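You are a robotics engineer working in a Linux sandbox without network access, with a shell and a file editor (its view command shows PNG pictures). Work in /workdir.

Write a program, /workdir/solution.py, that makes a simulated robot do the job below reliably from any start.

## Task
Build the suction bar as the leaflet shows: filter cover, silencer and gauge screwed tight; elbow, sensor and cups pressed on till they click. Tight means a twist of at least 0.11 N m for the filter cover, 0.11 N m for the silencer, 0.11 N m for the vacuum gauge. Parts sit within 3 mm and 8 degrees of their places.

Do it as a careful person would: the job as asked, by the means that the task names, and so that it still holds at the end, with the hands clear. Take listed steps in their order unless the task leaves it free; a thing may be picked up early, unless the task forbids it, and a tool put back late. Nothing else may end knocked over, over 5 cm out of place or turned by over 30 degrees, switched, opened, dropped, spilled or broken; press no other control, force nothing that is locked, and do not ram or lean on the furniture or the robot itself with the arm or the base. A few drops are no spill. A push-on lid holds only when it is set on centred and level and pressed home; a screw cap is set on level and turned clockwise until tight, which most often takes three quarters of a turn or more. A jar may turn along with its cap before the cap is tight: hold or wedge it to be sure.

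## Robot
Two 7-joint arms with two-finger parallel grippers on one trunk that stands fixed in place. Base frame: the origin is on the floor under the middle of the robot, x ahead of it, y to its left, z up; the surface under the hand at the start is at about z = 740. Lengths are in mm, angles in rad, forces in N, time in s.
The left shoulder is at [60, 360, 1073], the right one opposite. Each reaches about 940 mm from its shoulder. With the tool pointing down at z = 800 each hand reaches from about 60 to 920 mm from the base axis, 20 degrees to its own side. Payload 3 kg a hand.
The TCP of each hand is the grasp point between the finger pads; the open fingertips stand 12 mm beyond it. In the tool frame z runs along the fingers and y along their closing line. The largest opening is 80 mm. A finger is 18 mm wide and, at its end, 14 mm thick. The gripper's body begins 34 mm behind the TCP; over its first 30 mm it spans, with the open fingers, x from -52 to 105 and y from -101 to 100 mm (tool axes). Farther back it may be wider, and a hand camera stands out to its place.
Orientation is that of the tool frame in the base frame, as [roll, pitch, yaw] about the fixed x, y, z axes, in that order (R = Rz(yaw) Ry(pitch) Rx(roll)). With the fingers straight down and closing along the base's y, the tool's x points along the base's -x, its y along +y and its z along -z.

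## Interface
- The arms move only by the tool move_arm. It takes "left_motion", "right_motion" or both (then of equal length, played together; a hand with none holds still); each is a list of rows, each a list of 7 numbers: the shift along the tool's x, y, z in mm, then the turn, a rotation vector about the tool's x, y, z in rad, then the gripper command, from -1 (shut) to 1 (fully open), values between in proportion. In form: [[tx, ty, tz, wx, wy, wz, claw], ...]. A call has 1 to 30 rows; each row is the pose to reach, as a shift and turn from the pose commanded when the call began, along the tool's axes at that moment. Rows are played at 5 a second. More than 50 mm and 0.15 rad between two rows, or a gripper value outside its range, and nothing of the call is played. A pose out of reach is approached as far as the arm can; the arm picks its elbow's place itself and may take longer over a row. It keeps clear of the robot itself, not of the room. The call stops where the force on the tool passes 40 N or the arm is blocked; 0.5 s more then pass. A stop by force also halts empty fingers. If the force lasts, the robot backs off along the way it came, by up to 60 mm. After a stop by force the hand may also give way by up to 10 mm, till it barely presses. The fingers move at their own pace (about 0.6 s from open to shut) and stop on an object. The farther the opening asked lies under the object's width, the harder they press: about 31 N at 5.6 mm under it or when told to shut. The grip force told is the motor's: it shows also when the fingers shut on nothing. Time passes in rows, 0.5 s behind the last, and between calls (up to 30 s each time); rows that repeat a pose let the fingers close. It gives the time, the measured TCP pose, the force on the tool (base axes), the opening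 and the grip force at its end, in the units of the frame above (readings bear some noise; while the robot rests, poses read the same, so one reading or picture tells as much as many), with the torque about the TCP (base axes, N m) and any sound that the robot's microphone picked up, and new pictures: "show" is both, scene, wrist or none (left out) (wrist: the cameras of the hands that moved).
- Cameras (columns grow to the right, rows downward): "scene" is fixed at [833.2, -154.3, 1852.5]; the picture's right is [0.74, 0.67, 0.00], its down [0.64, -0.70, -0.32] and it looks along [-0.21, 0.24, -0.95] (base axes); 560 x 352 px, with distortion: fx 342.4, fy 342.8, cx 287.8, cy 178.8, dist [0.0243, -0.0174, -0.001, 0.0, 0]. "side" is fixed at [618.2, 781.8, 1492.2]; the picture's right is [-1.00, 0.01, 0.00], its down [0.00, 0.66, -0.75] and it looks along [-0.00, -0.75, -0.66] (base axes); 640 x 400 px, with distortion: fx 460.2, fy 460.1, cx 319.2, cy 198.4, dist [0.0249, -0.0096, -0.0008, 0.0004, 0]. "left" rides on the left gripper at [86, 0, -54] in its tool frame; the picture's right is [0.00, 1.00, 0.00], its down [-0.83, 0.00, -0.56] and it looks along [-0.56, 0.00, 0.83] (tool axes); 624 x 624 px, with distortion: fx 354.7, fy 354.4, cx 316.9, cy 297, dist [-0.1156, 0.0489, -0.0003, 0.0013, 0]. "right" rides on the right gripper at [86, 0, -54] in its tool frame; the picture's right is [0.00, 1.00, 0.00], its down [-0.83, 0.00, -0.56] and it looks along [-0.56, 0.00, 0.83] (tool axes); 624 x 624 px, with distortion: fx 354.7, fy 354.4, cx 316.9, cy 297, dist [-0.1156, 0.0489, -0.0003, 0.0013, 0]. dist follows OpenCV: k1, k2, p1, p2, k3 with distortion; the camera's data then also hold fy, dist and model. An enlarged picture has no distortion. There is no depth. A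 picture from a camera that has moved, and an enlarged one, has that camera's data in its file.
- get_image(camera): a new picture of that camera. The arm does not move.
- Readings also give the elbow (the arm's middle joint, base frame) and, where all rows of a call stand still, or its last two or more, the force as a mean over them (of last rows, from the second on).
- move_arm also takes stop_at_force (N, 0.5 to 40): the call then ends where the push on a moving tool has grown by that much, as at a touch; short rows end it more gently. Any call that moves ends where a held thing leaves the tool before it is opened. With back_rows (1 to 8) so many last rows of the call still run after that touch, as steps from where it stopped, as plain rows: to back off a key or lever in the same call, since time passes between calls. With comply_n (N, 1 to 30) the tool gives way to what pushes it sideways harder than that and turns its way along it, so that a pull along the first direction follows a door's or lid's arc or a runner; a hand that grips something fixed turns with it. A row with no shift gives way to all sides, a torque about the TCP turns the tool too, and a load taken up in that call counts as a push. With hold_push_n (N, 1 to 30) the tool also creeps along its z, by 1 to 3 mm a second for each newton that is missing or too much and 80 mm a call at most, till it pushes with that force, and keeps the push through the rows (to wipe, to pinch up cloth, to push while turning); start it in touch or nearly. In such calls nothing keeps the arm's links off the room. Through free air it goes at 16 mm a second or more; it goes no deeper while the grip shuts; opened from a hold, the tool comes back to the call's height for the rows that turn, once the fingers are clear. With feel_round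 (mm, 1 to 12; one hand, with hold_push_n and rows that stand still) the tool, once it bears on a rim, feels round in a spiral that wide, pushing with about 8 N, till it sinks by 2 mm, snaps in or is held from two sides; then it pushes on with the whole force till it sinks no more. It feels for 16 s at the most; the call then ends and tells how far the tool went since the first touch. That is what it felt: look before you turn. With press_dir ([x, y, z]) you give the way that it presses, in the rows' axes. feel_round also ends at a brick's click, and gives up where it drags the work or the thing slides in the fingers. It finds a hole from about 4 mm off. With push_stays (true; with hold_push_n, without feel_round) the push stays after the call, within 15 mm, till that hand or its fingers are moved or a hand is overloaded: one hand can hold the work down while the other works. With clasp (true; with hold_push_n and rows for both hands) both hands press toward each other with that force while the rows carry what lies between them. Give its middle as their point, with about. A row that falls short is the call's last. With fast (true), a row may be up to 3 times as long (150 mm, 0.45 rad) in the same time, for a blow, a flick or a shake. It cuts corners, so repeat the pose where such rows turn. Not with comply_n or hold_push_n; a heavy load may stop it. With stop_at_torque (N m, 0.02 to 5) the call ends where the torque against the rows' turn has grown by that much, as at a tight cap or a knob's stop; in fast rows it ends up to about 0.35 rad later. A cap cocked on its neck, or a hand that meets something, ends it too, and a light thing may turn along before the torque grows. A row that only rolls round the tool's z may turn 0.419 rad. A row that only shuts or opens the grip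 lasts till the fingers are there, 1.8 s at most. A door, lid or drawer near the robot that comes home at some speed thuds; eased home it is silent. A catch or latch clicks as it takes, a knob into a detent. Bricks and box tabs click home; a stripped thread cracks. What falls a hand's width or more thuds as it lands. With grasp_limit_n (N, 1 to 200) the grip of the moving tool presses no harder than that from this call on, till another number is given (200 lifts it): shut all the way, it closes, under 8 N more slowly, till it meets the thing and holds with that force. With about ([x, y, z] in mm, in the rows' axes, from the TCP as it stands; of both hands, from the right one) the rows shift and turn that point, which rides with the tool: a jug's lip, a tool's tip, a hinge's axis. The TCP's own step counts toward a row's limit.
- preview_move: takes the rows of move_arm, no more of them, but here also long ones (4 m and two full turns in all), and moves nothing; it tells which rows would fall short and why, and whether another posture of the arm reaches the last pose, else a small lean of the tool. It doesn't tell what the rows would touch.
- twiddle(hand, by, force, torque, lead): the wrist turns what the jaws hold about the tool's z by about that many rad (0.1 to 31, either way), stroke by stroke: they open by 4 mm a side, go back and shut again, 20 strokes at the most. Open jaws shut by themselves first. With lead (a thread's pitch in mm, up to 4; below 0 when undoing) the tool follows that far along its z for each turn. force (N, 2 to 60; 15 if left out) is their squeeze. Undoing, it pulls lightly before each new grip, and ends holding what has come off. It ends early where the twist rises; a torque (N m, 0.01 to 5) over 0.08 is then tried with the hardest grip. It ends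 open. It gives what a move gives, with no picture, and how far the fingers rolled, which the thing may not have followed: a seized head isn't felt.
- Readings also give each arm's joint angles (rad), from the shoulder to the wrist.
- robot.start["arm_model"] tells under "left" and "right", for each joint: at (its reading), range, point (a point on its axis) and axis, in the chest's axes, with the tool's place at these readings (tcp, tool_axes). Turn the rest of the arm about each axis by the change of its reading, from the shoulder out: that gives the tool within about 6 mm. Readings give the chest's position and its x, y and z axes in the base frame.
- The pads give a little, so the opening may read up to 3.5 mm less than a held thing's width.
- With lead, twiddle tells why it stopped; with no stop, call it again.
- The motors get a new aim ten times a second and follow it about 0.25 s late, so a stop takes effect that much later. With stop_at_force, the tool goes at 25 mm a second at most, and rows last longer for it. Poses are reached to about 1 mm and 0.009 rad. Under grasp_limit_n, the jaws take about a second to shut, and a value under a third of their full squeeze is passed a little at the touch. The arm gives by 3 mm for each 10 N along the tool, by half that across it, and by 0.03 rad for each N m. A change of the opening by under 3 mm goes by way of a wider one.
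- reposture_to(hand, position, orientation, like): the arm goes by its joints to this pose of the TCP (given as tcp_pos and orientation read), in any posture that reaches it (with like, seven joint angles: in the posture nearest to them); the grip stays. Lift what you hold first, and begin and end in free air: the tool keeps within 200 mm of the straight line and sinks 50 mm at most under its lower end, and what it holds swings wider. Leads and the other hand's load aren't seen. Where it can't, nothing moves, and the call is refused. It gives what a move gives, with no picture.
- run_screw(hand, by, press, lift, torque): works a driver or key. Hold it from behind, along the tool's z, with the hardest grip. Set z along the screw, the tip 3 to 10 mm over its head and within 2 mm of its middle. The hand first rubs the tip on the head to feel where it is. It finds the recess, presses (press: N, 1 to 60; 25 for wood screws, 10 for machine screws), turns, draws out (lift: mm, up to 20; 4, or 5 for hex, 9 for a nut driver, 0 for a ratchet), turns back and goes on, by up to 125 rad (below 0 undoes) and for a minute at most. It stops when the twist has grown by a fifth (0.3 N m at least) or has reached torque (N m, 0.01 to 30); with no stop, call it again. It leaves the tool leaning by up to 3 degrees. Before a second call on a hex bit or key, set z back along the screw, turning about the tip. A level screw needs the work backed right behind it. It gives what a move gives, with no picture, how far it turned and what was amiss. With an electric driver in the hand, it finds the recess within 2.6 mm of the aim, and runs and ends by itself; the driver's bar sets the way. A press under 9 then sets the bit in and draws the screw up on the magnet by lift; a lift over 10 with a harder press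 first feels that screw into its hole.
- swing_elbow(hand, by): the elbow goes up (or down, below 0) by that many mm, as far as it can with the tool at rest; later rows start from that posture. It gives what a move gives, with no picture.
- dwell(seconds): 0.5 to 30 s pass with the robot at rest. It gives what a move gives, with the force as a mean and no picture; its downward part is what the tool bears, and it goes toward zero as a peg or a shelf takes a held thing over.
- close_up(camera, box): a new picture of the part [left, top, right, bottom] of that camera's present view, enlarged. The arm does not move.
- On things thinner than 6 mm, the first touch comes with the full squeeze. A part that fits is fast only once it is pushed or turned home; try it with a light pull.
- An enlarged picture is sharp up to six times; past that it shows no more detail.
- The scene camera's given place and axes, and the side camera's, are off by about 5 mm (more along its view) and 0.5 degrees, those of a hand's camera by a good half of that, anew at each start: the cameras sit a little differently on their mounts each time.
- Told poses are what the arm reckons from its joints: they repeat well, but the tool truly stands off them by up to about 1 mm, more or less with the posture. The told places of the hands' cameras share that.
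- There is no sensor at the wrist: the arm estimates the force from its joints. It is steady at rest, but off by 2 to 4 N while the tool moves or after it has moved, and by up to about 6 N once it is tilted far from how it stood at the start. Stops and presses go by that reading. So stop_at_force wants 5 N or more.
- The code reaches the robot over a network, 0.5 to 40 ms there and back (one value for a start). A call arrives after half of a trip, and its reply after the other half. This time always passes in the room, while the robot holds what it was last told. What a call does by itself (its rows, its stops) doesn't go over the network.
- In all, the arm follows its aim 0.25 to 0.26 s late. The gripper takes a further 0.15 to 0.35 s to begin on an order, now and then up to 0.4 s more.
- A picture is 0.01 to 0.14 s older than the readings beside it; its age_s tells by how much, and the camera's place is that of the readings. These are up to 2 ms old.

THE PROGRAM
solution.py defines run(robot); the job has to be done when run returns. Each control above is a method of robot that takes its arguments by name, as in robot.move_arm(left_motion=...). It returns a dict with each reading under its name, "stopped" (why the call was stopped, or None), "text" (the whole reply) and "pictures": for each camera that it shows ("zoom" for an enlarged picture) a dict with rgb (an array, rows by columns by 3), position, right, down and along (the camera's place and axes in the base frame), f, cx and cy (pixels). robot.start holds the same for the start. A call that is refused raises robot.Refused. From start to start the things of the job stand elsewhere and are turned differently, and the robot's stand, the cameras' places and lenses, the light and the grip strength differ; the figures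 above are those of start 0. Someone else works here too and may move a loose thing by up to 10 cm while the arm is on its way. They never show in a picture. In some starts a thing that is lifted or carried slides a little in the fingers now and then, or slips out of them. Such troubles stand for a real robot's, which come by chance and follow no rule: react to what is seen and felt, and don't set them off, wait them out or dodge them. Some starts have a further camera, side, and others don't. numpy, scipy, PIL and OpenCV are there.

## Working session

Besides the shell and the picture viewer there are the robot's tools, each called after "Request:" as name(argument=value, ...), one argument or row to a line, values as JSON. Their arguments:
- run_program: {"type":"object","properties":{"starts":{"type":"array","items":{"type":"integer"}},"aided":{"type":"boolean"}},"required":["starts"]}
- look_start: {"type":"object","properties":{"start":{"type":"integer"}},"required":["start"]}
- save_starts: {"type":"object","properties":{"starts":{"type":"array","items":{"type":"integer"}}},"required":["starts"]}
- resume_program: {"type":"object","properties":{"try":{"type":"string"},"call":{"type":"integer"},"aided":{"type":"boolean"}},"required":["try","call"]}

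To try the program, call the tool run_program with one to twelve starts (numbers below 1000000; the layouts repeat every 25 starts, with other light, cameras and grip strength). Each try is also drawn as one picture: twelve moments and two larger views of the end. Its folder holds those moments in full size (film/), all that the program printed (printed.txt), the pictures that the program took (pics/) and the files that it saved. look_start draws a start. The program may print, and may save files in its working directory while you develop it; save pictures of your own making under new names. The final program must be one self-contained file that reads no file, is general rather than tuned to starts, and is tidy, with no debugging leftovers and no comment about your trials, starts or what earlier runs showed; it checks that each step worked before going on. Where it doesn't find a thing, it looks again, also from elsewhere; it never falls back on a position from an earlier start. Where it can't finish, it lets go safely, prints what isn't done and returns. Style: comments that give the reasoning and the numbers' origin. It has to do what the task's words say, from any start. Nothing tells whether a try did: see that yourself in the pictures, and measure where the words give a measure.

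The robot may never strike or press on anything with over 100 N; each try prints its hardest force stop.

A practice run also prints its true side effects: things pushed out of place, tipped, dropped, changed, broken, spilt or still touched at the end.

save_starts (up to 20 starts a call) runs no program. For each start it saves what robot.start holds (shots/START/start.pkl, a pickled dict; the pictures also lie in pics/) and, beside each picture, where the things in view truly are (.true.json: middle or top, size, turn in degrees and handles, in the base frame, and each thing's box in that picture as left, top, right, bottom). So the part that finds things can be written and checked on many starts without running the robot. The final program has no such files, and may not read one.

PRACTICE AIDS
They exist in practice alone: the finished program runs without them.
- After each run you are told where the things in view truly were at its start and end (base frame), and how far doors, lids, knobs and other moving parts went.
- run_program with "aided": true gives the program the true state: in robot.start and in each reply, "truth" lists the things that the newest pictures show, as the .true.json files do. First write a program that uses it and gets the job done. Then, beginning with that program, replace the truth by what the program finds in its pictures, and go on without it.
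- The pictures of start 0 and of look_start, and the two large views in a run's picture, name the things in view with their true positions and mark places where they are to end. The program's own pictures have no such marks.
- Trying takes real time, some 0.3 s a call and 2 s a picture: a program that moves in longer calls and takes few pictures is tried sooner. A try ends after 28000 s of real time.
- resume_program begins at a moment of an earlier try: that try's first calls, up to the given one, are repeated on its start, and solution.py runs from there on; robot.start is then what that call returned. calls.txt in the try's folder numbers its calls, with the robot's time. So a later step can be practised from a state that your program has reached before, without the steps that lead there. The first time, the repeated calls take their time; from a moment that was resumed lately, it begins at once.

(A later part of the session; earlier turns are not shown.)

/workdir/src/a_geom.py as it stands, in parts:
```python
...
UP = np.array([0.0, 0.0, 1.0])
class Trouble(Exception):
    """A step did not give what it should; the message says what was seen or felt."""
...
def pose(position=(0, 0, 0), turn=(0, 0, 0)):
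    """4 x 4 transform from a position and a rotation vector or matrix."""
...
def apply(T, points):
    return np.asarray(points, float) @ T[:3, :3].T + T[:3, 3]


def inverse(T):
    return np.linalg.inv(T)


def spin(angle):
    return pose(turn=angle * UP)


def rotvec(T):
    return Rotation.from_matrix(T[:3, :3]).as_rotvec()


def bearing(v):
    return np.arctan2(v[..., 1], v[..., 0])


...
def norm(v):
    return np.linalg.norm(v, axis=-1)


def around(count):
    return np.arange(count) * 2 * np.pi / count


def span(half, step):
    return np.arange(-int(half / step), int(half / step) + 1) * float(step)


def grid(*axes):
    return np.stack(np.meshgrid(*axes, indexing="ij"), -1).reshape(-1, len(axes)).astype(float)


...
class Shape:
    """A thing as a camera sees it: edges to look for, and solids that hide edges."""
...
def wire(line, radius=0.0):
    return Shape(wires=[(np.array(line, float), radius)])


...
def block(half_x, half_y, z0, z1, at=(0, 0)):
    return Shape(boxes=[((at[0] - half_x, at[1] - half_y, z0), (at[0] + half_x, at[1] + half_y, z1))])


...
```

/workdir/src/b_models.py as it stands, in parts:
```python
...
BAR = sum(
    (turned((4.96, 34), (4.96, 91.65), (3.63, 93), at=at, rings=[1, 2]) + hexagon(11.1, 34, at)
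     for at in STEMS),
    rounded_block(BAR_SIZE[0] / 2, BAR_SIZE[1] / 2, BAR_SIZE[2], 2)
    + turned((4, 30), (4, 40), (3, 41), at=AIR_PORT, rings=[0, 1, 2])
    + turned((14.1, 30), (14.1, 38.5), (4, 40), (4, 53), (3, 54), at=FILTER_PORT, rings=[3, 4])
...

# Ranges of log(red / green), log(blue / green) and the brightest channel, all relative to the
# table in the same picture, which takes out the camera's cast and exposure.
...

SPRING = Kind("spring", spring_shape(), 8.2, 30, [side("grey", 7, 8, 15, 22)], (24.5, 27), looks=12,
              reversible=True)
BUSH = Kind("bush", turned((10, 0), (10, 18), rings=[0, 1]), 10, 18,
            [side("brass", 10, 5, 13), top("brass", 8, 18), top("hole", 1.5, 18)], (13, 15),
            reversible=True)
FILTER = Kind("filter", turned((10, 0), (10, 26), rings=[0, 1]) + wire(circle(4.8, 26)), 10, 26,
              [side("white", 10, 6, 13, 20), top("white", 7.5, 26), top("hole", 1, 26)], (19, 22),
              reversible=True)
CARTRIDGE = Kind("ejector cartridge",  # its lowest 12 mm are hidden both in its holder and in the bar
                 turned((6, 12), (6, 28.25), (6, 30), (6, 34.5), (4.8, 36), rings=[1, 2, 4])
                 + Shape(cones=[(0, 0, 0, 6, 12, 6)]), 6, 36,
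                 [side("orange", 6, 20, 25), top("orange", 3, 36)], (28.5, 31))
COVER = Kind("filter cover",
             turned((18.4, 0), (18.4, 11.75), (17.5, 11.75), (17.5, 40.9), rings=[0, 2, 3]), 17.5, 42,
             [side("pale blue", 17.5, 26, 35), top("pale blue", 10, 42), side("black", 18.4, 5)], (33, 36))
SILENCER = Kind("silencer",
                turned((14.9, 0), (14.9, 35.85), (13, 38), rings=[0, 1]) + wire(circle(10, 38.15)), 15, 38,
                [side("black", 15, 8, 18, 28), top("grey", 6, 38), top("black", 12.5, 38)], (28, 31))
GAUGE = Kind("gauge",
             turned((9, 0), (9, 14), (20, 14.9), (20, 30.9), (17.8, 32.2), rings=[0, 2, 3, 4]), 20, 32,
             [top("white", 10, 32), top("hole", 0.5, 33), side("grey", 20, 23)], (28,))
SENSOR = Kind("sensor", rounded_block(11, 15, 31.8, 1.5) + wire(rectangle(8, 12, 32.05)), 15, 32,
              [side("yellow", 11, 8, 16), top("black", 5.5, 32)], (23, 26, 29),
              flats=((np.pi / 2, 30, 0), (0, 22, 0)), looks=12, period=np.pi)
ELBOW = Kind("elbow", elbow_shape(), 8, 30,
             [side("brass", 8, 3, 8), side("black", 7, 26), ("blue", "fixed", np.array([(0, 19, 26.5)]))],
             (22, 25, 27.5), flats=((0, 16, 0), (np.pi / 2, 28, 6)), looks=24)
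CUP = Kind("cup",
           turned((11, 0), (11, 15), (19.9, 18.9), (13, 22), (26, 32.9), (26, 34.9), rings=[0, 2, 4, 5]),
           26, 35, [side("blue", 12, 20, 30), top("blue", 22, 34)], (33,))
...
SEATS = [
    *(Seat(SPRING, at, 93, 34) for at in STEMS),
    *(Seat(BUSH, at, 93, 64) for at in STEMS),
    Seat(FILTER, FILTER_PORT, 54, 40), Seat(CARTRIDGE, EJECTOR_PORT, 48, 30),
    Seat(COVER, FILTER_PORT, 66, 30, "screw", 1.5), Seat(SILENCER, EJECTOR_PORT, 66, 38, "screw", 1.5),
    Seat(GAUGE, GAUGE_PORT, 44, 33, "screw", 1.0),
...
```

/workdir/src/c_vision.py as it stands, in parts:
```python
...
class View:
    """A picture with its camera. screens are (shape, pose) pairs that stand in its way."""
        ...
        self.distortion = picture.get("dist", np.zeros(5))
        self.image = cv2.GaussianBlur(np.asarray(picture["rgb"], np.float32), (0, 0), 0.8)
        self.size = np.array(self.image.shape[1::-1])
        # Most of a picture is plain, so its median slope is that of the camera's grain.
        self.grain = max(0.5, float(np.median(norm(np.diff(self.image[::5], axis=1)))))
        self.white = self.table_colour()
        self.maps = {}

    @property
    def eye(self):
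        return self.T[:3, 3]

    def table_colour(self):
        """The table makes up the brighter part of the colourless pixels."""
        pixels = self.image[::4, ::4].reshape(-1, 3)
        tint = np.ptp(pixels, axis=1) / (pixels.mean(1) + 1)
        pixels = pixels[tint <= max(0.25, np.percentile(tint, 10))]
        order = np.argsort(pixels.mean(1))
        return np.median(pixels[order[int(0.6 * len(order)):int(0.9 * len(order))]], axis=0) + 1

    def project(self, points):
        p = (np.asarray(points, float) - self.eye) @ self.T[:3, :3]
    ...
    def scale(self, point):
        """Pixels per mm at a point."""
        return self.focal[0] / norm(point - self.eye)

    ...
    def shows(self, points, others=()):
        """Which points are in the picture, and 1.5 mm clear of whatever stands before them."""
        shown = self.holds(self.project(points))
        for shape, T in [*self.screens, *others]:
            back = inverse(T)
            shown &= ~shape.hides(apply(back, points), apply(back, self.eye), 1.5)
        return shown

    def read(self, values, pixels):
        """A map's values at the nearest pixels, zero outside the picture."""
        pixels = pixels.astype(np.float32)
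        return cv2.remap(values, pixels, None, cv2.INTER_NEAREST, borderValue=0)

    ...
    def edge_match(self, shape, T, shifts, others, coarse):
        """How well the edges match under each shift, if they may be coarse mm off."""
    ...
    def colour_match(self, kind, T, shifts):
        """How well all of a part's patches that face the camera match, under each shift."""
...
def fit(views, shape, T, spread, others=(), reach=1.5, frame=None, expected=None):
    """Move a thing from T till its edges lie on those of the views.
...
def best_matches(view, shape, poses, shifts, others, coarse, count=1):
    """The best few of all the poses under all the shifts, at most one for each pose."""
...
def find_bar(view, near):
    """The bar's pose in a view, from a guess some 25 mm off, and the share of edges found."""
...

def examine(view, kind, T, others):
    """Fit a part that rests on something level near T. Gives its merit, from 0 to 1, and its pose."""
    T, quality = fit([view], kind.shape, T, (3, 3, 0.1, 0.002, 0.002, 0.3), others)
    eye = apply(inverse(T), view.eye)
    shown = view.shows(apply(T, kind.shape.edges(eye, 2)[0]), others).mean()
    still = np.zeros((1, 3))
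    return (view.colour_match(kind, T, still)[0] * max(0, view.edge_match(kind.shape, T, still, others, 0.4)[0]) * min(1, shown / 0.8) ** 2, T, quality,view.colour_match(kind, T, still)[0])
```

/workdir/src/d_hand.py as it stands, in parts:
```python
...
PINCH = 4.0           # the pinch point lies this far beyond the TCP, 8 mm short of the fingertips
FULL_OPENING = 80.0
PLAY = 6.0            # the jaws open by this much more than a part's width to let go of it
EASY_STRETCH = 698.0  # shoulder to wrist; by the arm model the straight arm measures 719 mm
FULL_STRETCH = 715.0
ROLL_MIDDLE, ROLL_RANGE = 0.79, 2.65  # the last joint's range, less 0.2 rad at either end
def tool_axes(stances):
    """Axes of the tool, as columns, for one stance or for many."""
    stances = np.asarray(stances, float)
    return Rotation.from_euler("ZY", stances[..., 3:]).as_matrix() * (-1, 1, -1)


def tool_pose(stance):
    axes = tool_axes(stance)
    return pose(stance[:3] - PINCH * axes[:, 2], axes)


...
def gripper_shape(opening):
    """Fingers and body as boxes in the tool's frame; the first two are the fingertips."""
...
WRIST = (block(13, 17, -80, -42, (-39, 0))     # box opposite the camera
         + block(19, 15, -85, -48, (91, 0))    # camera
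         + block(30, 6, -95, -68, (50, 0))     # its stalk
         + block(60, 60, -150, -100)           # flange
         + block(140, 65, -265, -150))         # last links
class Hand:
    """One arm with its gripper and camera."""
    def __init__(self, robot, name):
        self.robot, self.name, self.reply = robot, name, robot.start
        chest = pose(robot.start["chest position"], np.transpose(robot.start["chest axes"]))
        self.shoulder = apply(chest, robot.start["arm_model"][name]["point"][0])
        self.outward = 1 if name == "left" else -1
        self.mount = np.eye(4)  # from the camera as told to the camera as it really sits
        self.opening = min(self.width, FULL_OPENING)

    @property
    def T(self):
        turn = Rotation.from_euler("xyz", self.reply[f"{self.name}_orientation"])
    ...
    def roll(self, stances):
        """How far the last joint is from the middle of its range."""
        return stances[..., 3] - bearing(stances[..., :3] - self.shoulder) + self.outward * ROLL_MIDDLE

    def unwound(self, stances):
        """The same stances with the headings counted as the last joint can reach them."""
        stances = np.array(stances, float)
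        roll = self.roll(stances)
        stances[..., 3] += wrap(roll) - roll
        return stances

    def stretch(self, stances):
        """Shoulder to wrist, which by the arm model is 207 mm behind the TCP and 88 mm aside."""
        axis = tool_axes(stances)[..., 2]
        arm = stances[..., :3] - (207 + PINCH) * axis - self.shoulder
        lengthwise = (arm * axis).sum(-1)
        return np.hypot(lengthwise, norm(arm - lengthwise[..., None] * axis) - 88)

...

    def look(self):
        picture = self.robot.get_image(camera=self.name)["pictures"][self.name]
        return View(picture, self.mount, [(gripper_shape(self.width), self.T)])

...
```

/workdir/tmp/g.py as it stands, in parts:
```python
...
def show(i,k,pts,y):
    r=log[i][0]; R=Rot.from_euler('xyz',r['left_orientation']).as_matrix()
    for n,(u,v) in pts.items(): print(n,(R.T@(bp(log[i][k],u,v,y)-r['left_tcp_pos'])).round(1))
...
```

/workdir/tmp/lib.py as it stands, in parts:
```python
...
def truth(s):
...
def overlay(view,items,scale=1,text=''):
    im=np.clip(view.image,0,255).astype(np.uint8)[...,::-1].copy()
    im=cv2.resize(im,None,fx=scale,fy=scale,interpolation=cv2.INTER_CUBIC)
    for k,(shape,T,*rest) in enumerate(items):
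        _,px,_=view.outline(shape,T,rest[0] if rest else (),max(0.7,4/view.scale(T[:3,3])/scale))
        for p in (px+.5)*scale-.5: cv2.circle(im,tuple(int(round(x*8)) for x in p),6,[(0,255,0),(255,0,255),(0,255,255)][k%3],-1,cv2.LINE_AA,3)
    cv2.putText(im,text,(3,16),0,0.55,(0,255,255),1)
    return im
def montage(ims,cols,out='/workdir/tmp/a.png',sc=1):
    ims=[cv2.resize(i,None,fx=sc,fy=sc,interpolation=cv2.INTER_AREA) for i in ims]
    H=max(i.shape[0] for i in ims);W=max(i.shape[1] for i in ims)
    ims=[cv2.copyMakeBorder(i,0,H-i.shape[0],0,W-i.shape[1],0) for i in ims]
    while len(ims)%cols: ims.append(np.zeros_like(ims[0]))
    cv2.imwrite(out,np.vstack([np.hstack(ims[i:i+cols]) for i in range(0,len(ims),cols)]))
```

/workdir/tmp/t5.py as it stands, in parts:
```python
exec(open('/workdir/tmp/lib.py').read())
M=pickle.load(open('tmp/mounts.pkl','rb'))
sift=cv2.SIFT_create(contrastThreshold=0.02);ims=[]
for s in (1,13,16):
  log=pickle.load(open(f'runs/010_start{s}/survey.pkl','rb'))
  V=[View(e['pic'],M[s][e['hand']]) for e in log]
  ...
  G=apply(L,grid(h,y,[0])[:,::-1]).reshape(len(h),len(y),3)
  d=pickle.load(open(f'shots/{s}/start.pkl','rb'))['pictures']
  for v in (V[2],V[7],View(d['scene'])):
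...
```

```bash
cd /workdir && python - <<'EOF'
s=open('src/c_vision.py').read()
old=s[s.index('def examine'):]
new='''def examine(view, kind, T, others, spread=(3, 3, 0.1, 0.002, 0.002, 0.3)):
    """Fit a part near T. Gives a merit from 0 to 1, for its colours and edges, and its pose."""
    T, quality = fit([view], kind.shape, T, spread, others)
    points = kind.shape.edges(apply(inverse(T), view.eye), 2)[0]
    shown = min(1, view.shows(apply(T, points), others).mean() / 0.7)
    still = np.zeros((1, 3))
    edges = max(0, view.edge_match(kind.shape, T, still, others, 0.4)[0])
    return view.colour_match(kind, T, still)[0] * np.sqrt(quality * edges) * shown, T


def find_leaflet(views, bar):
    """The pose of the leaflet's stand behind the bar, and the share of its lines found."""
    places = grid(span(40, 40) + 125, span(120, 40), [0])
    poses = [bar @ pose(place, yaw * UP) for place in places for yaw in span(0.45, 0.03)]
    shifts, others = grid(span(20, 4), span(20, 4), [0]), [(block(50, 180, 0, 30), bar)]
    fits = [fit(views, LEAFLET, T, (9, 9, 1, 0.003, 0.01, 0.05), others, reach=6)
            for view in views for T in best_matches(view, LEAFLET, poses, shifts, others, 2.5, count=2)]
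    return max(fits, key=lambda pair: pair[1])
'''
s=s.replace(old,new)
open('src/c_vision.py','w').write(s)
s=open('src/b_models.py').read()
s=s.replace('''# Ranges of log(red''','''

def leaflet_shape():
    """The lines of the leaflet: an A3 board that leans back by 30 degrees, with two rows of five panels."""
    lines = [[(0, y, 14), (0, y, 277)] for y in np.linspace(-201.3, 201.3, 6)]
    lines += [[(0, -210, z), (0, 210, z)] for z in (6, 145, 277, 303)]
    return sum((wire(apply(LEAFLET_LEAN, line)) for line in lines), Shape())


LEAFLET_LEAN = pose(turn=(0, np.radians(30), 0))
LEAFLET = leaflet_shape()

# Ranges of log(red''').replace("looks=12,\n              reversible=True)","looks=8,\n              reversible=True)")
open('src/b_models.py','w').write(s)
EOF
cat > tmp/t6.py <<'EOF'
exec(open('/workdir/tmp/lib.py').read())
M=pickle.load(open('tmp/mounts.pkl','rb'));ims=[]
for s in (1,5,9,13,16,22):
  log=pickle.load(open(f'runs/010_start{s}/survey.pkl','rb'))
  V=[View(e['pic'],M[s][e['hand']],[(gripper_shape(e['w']),e['T'])]) for e in log]
  t=time.time();T,q=find_leaflet([V[1],V[6]],pose([810,50,740]))
  still=np.zeros((1,3))
  print(s,T[:3,3],np.degrees(rotvec(T)),round(q,2),round(time.time()-t,1),[round(float(sum(v.edge_match(LEAFLET,T@pose([0,d,0]),still,(),1.5)[0] for v in (V[1],V[6]))/2),2) for d in (0,80.5,-80.5,40)], [round(find_bar(v,pose([800,60,740]))[1],2) for v in V])
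  ims.append(overlay(V[6],[(LEAFLET,T)])[300:])
montage(ims,3,sc=.8)
EOF
python tmp/t6.py
```

```text
1 [947.5   -9.35 740.75] [ 0.08 -0.21  4.88] 0.84 2.9 [0.71, 0.61, 0.66, 0.26] [0.8, 0.85, 0.8, 0.78, 0.74, 0.82, 0.85, 0.87, 0.78, 0.77]
5 [946.89 148.31 739.64] [-0.03  0.06 -4.08] 0.77 2.8 [0.62, 0.61, 0.53, 0.33] [0.81, 0.82, 0.78, 0.78, 0.71, 0.82, 0.81, 0.83, 0.75, 0.74]
9 [953.63  25.37 740.05] [ 0.05 -0.2  -0.14] 0.78 3.0 [0.66, 0.62, 0.58, 0.36] [0.78, 0.81, 0.72, 0.77, 0.71, 0.75, 0.78, 0.77, 0.7, 0.71]
13 [924.    48.56 740.46] [ -0.02  -0.21 -17.27] 0.79 2.9 [0.62, 0.61, 0.57, 0.33] [0.78, 0.83, 0.81, 0.77, 0.75, 0.76, 0.8, 0.71, 0.71, 0.73]
16 [912.47 131.38 739.59] [0.13 0.2  8.15] 0.76 2.7 [0.74, 0.71, 0.63, 0.33] [0.83, 0.85, 0.85, 0.81, 0.76, 0.79, 0.83, 0.81, 0.74, 0.77]
22 [928.06 -14.89 739.19] [ 0.11  0.14 -4.23] 0.79 3.5 [0.72, 0.62, 0.68, 0.3] [0.81, 0.84, 0.84, 0.8, 0.75, 0.77, 0.81, 0.8, 0.73, 0.74]
```

View /workdir/tmp/a.png

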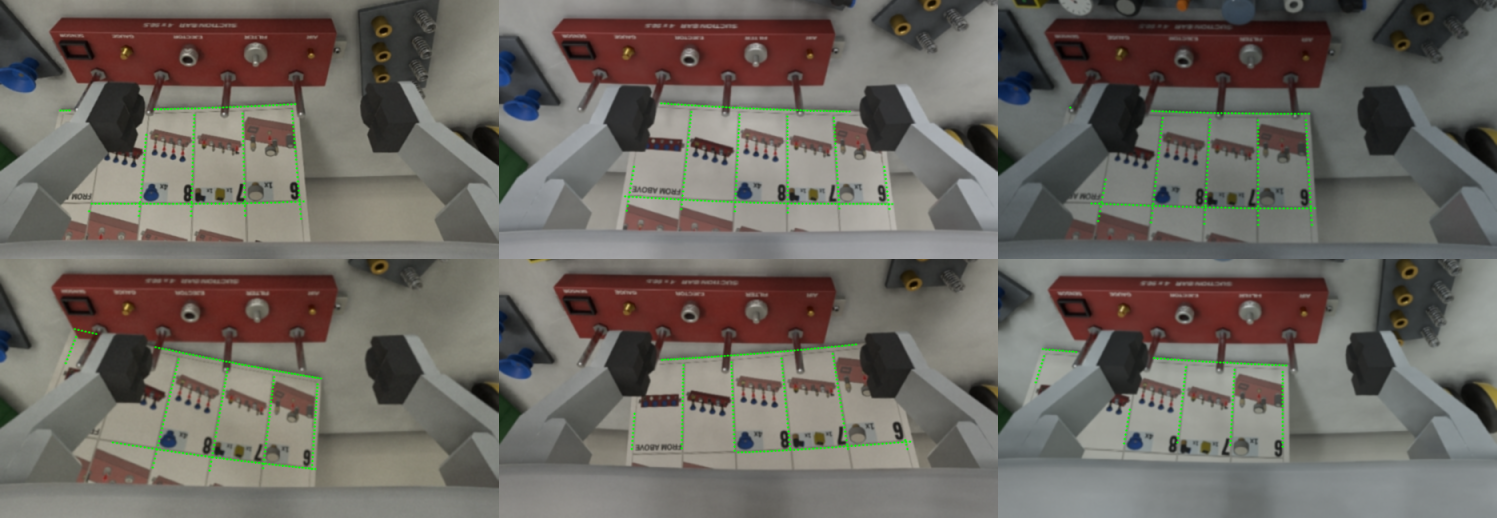

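```bash
cd /workdir && python - <<'EOF'
s=open('src/c_vision.py').read()
old=s[s.index('    fits = [fit(views, LEAFLET'):]
new='''    guesses = [T @ pose((0, panels * 80.5, 0))  # one column of panels looks much like the next
               for view in views for T in best_matches(view, LEAFLET, poses, shifts, others, 2.5)
               for panels in (-1, 0, 1)]
    fits = [fit(views, LEAFLET, T, (9, 9, 1, 0.003, 0.01, 0.05), others, reach=6) for T in guesses]
    return max(fits, key=lambda pair: pair[1])
'''
s=s.replace(old,new)
open('src/c_vision.py','w').write(s)

s=open('src/d_hand.py').read()
s=s.replace('''        self.opening = min(self.width, FULL_OPENING)
''','''        self.opening = min(self.width, FULL_OPENING)
        self.wide = View(robot.start["pictures"][name])
        self.camera = inverse(self.T) @ self.wide.told
''')
s=s.replace('''    @property
    def stance(self):''','''    @property
    def heard(self):
        return str(self.reply.get("heard") or "")

    @property
    def stance(self):''')
old=s[s.index('    def look(self)'):]
new='''    def outlook(self):
        """The camera as it stands now, for working out what a picture would show."""
        self.wide.T = self.T @ self.camera @ self.mount
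        self.wide.screens = [(gripper_shape(self.width), self.T)]
        return self.wide

    def look(self):
        picture = self.robot.get_image(camera=self.name)["pictures"][self.name]
        return View(picture, self.mount, self.outlook().screens)

    def look_closely(self, point, margin):
        """An enlarged picture of a point and margin mm around it."""
        wide = self.outlook()
        side = wide.size.min()
        half = np.clip(margin * wide.scale(point), side / 12, side / 2)  # sharp up to six times
        middle = np.clip(wide.project(point), half, wide.size - half)
        box = [int(value) for value in (*(middle - half), *(middle + half))]
        picture = self.robot.close_up(camera=self.name, box=box)["pictures"]["zoom"]
        return View(picture, self.mount, wide.screens)
'''
s=s.replace(old,new)
open('src/d_hand.py','w').write(s)
EOF
cat > src/e_plan.py <<'EOF'
# ------------------------------------------------------------------ planning

LEANS = np.radians(np.arange(0, 43, 6))
APPROACH = 14.0  # the jaws come down open by this much more than a part's width


@dataclass(eq=False)
class Part:
    kind: Kind
    T: np.ndarray  # its pose as last seen


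@dataclass
class Grasp:
    hand: Hand
    stance: np.ndarray
    width: float
    held: np.ndarray  # the part's pose in the tool's frame
    cost: float


def clearance(stances, opening, cloud):
    """The gap between the hand, in each of the stances, and a cloud of points."""
    axes = tool_axes(stances)
    middle = stances[:, :3].mean(0)
    reach = 150 + norm(stances[:, :2] - middle[:2]).max()
    cloud = cloud[(norm(cloud[:, :2] - middle[:2]) < reach) & (cloud[:, 2] > stances[:, 2].min() - 20)]
    local = ((cloud - stances[:, None, :3]) @ axes + PINCH * UP).astype(np.float32)
    x, y, z = np.ascontiguousarray(local.transpose(2, 0, 1))
    gap = np.full(len(stances), 50.0)
    for low, high in np.float32((gripper_shape(opening) + WRIST).boxes):
        out = [np.abs(v - (a + b) / 2) - (b - a) / 2 for v, a, b in zip((x, y, z), low, high)]
        gap = np.minimum(gap, np.maximum(np.maximum(out[0], out[1]), out[2]).min(1, initial=50))
    return gap


def easiest(hand, stances, opening, cloud, after):
    """Of some stances the one with most room and least strain, and its cost; infinite if none will do."""
    stances = hand.unwound(stances)
    stances = stances[(hand.stretch(stances) < FULL_STRETCH) & (np.abs(hand.roll(stances)) < ROLL_RANGE)]
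    if not len(stances):
        return np.inf, None
    gap = clearance(stances, opening, cloud)
    cost = (((hand.stretch(stances) - EASY_STRETCH).clip(0) / 8) ** 2 + ((10 - gap).clip(0) / 3) ** 2
            + (stances[:, 4] / 0.45) ** 2 + 0.2 * np.abs(hand.roll(stances) - hand.roll(after)))
    cost[gap < 0] = np.inf
    return cost.min(), stances[cost.argmin()]


def pinches(kind, T):
    """Ways to pinch a part at T: (width, stances that all hold it alike)."""
    for lean, grip in itertools.product(LEANS, kind.grips):
        if not kind.flats:
            yield 2 * kind.radius, np.array([(*apply(T, grip * UP), heading, lean) for heading in around(36)])
        for line, width, middle in kind.flats:
            across = (T @ spin(line))[:3, 0]
            for heading in bearing(across) + np.pi / 2 * np.array([-1, 1]):
                yield width, np.array([(*apply(T, grip * UP) + middle * across, heading, lean)])


def placings(kind, held, goal, headings=around(36)):
    """Stances that have a held part stand upright at goal; a round one may have any of the headings."""
    lean = np.arctan2(held[0, 2], -held[2, 2])
    if kind.flats:
        turn = bearing(goal[:3, 0]) - bearing(tool_axes((0, 0, 0, 0, lean)) @ held[:3, 0])
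        headings = turn + np.arange(0, 6, kind.period)
    stances = np.array([(*goal[:3, 3], heading, lean) for heading in headings])
    stances[:, :3] -= tool_axes(stances) @ (held[:3, 3] - PINCH * UP)
    return stances


def plan_grasp(hand, part, goal, cloud, upright=False):
    """The grasp that suits both taking a part and setting it at goal, or None."""
    best = Grasp(hand, None, 0, None, np.inf)
    for width, stances in pinches(part.kind, part.T):
        if upright and stances[0, 4]:
            continue
        held = inverse(tool_pose(stances[0])) @ part.T
        grip = apply(inverse(held), PINCH * UP)[2]
        cost = 0.4 * abs(grip - part.kind.grips[0])
        if cost + 2 * (stances[0, 4] / 0.45) ** 2 >= best.cost:
            continue
        more, there = easiest(hand, placings(part.kind, held, goal), width + PLAY, cloud, hand.stance)
        cost += more
        if cost < best.cost:
            more, stance = easiest(hand, stances, width + APPROACH, cloud, there)
            if cost + more < best.cost:
                best = Grasp(hand, stance, width, inverse(tool_pose(stance)) @ part.T, cost + more)
    return best if best.cost < np.inf else None


def longest_stroke(hand, stance, opening, cloud):
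    """First and last heading of the longest clockwise turn that the open hand has room for."""
    middle = stance[3] - hand.roll(stance)
    headings = middle - span(ROLL_RANGE - 0.1, 0.05)
    gap = clearance(np.array([(*stance[:3], heading, stance[4]) for heading in headings]), opening, cloud)
    for need in (5, 3, 1):
        runs = [list(run) for free, run in itertools.groupby(range(len(gap)), lambda i: gap[i] > need) if free]
        run = max(runs, key=len, default=[])[:80]
        if len(run) > 25:
            return headings[run[0]], headings[run[-1]]
    raise Trouble("there is no room to turn the hand")
EOF
cat > tmp/t7.py <<'EOF'
exec(open('/workdir/tmp/lib.py').read())
import types
K=dict(spring=SPRING,bush=BUSH,filter=FILTER,cartridge=CARTRIDGE,cover=COVER,silencer=SILENCER,gauge=GAUGE,sensor=SENSOR,elbow=ELBOW,cup=CUP)
bar=pose([810,50,740])
for s,L in ((1,(947,-9,.085)),(13,(924,48,-.3)),(16,(912,131,.14))):
    r=types.SimpleNamespace(start=pickle.load(open(f'shots/{s}/start.pkl','rb')))
    H=[Hand(r,'left'),Hand(r,'right')]
    loose=[Part(K[n],pose(c,(a+np.pi/2)*UP)) for n,c,a in truth(s)];fitted=[]
    leaf=apply(pose([*L[:2],740],L[2]*UP)@LEAFLET_LEAN,grid([0],span(210,10),np.arange(3,305,10)))
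    t=time.time()
    for seat in SEATS:
        part=min((p for p in loose if p.kind is seat.kind),key=lambda p:p.T[0,3]);loose.remove(part)
        cloud=np.vstack([apply(bar,BAR.cloud(4)),leaf]+[apply(p.T,p.kind.shape.cloud(5)) for p in loose+fitted])
        goal=bar@pose([*seat.at,seat.home]);o=f'{s} {seat.kind.name[:8]:8s}{part.T[:2,3].round()}'
        for h in H:
            g=plan_grasp(h,part,goal,cloud,seat.joint=='screw')
            if g:
                c,st=easiest(h,placings(part.kind,g.held,goal),g.width+PLAY,cloud,g.stance)
                o+=f' | {h.name[0]} {g.cost:4.1f} lean {np.degrees(st[4]):2.0f} g{g.stance[2]-748:2.0f} w{g.width:2.0f} h{np.degrees(g.stance[3]):4.0f}>{np.degrees(st[3]):4.0f} s{h.stretch(g.stance):.0f},{h.stretch(st):.0f} c{clearance(g.stance[None],g.width+APPROACH,cloud)[0]:2.0f},{clearance(st[None],g.width+PLAY,cloud)[0]:2.0f}'
                if seat.joint=='screw': o+=str(np.degrees(longest_stroke(h,st,g.width+PLAY,cloud)).round())
        print(o);part.T=goal;fitted.append(part)
    print(time.time()-t)
EOF
python tmp/t7.py
```

```text
1 spring  [748. 339.] | l  4.0 lean  6 g27 w16 h-120>-130 s597,699 c14, 5
1 spring  [793. 350.] | l  4.2 lean 18 g27 w16 h-130>-150 s617,696 c12, 6
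1 spring  [837. 362.] | l  5.0 lean 24 g27 w16 h-180>-220 s627,697 c11, 6
1 spring  [882. 373.] | l 19.4 lean 42 g27 w16 h-170>-190 s648,712 c12, 1
1 bush    [761. 289.] | l  2.2 lean  6 g13 w20 h-120>-130 s617,697 c12, 6
1 bush    [806. 300.] | l  2.7 lean 12 g13 w20 h-180>-210 s631,692 c10, 6
1 bush    [850. 311.] | l  4.1 lean 24 g13 w20 h-150>-180 s655,699 c13, 6
1 bush    [895. 323.] | l  8.8 lean 42 g13 w20 h-170>-220 s666,705 c14, 6
1 filter  [652. 218.] | l  0.3 lean  0 g19 w20 h -50> -70 s529,678 c13, 9 | r 10.8 lean 42 g19 w20 h 160> 200 s708,697 c 5, 9
1 ejector [638.  99.] | l  4.8 lean  0 g31 w12 h -50> -50 s552,706 c12, 5 | r  8.8 lean 18 g31 w12 h 220> 190 s601,697 c13, 3
1 filter c[645. 158.] | l  0.0 lean  0 g33 w35 h -10> -10 s537,677 c32,11[  23. -100.]
1 silencer[631.  39.] | l  1.0 lean  0 g28 w30 h -50> -40 s573,705 c11,10[  75. -151.]
1 gauge   [623. -20.] | r  3.8 lean  0 g28 w40 h  40>  10 s576,713 c16,12[101. -25.]
1 sensor  [616. -80.] | l  6.4 lean 30 g26 w30 h-187>-180 s561,705 c50, 7 | r  1.4 lean  0 g26 w30 h  -7>   0 s542,688 c50, 9
1 elbow   [659. 277.] | l  1.6 lean  0 g22 w28 h-187>-180 s525,660 c49, 7
1 cup     [ 754. -227.] | r  1.1 lean 12 g33 w52 h 150> 170 s595,697 c11,50
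1 cup     [ 771. -303.] | r  2.4 lean 24 g33 w52 h 160> 180 s569,699 c30,13
1 cup     [ 842. -207.] | r 13.4 lean 36 g33 w52 h -90> 220 s705,711 c 4,12
1 cup     [ 859. -283.]
0.8943338394165039
13 spring  [623. 376.] | l  4.1 lean  6 g27 w16 h-150>-150 s466,693 c10, 5
13 spring  [665. 358.] | l  4.3 lean 12 g27 w16 h-160>-180 s490,695 c14, 5
13 spring  [708. 340.] | l  5.0 lean 24 g27 w16 h-190>-220 s503,697 c10, 6
13 spring  [750. 322.] | l 19.6 lean 42 g27 w16 h-200>-190 s526,712 c10, 1
13 bush    [603. 328.] | l  2.3 lean  6 g15 w20 h-160>-190 s450,686 c13, 7
13 bush    [645. 310.] | l  2.7 lean 12 g13 w20 h-160>-170 s477,697 c12, 6
13 bush    [688. 292.] | l  4.2 lean 24 g13 w20 h-170>-180 s493,699 c13, 6
13 bush    [730. 274.] | l  8.8 lean 42 g13 w20 h-200>-220 s516,706 c24, 6
13 filter  [654.  63.] | l  0.2 lean  0 g19 w20 h -40> -10 s584,678 c12, 9 | r  5.4 lean 36 g19 w20 h 130> 210 s655,701 c 8, 9
13 ejector [659. -57.] | l  4.8 lean  0 g31 w12 h -40> -30 s647,706 c12, 5 | r  8.8 lean 18 g31 w12 h 130> 190 s580,697 c15, 3
13 filter c[656.   3.] | l  0.0 lean  0 g33 w35 h -20> -10 s612,678 c32,11[  23. -100.]
13 silencer[ 662. -117.] | l  1.0 lean  0 g28 w30 h -40> -10 s686,706 c11,10[  75. -151.]
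13 gauge   [ 665. -177.] | r  3.9 lean  0 g28 w40 h -40> -10 s552,713 c14,15[101. -25.]
13 sensor  [ 668. -237.] | l  8.5 lean 36 g29 w30 h-177>-180 s707,696 c50, 9 | r  1.4 lean  0 g26 w30 h   3>  -0 s540,689 c43, 9
13 elbow   [651. 123.] | l  1.7 lean  0 g22 w28 h-177>-180 s554,660 c11, 7
13 cup     [ 779. -339.] | r  1.1 lean 12 g33 w52 h 130> 170 s614,698 c14,36
13 cup     [ 791. -261.] | r  2.4 lean 24 g33 w52 h 160> 180 s595,699 c29,13
13 cup     [ 868. -352.] | r  7.8 lean 36 g33 w52 h 130> 220 s668,711 c 8,12
13 cup     [ 880. -275.]
0.8883028030395508
16 spring  [611. 371.] | l  4.0 lean  6 g27 w16 h-130>-150 s459,693 c14, 5
16 spring  [657. 374.] | l  4.2 lean 18 g27 w16 h-130>-150 s483,696 c12, 6
16 spring  [703. 377.] | l  5.0 lean 24 g27 w16 h-190>-220 s499,697 c11, 6
16 spring  [749. 379.] | l 19.4 lean 42 g27 w16 h-180>-190 s522,712 c12, 1
16 bush    [614. 320.] | l  2.2 lean  6 g13 w20 h-130>-130 s467,697 c11, 6
16 bush    [660. 322.] | l  2.6 lean 12 g13 w20 h-150>-170 s493,696 c19, 6
16 bush    [706. 325.] | l  4.1 lean 24 g13 w20 h-160>-180 s510,699 c18, 6
16 bush    [752. 327.] | l  8.7 lean 42 g13 w20 h-190>-220 s531,705 c47, 6
16 filter  [630. 171.] | l  0.2 lean  0 g19 w20 h -30> -10 s521,678 c13, 9 | r  5.4 lean 36 g19 w20 h 140> 210 s698,701 c 8, 9
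16 ejector [659.  55.] | l  4.8 lean  0 g31 w12 h -30> -30 s590,706 c13, 5 | r  8.8 lean 18 g31 w12 h 140> 190 s634,697 c15, 3
16 filter c[645. 113.] | l  0.0 lean  0 g33 w35 h -20> -10 s553,677 c35,11[  23. -100.]
16 silencer[674.  -3.] | l  0.9 lean  0 g28 w30 h -30> -10 s631,705 c12,10[  75. -151.]
16 gauge   [688. -61.] | r  3.7 lean  0 g28 w40 h -30> -10 s613,713 c14,15[101. -25.]
16 sensor  [ 703. -120.] | l  6.5 lean 30 g26 w30 h-166>-180 s669,705 c33, 7 | r  1.4 lean  0 g26 w30 h  14>  -0 s604,688 c36, 9
16 elbow   [616. 229.] | l  1.7 lean  0 g22 w28 h-166>-180 s490,660 c50, 7
16 cup     [ 838. -263.] | r  1.1 lean 12 g33 w52 h 140> 170 s675,697 c16,50
16 cup     [ 841. -341.] | r  2.4 lean 24 g33 w52 h 160> 180 s634,699 c30,13
16 cup     [ 928. -260.] | r 10.8 lean 42 g33 w52 h 150> 220 s709,703 c 6, 9
16 cup     [ 931. -338.]
0.8880724906921387
```

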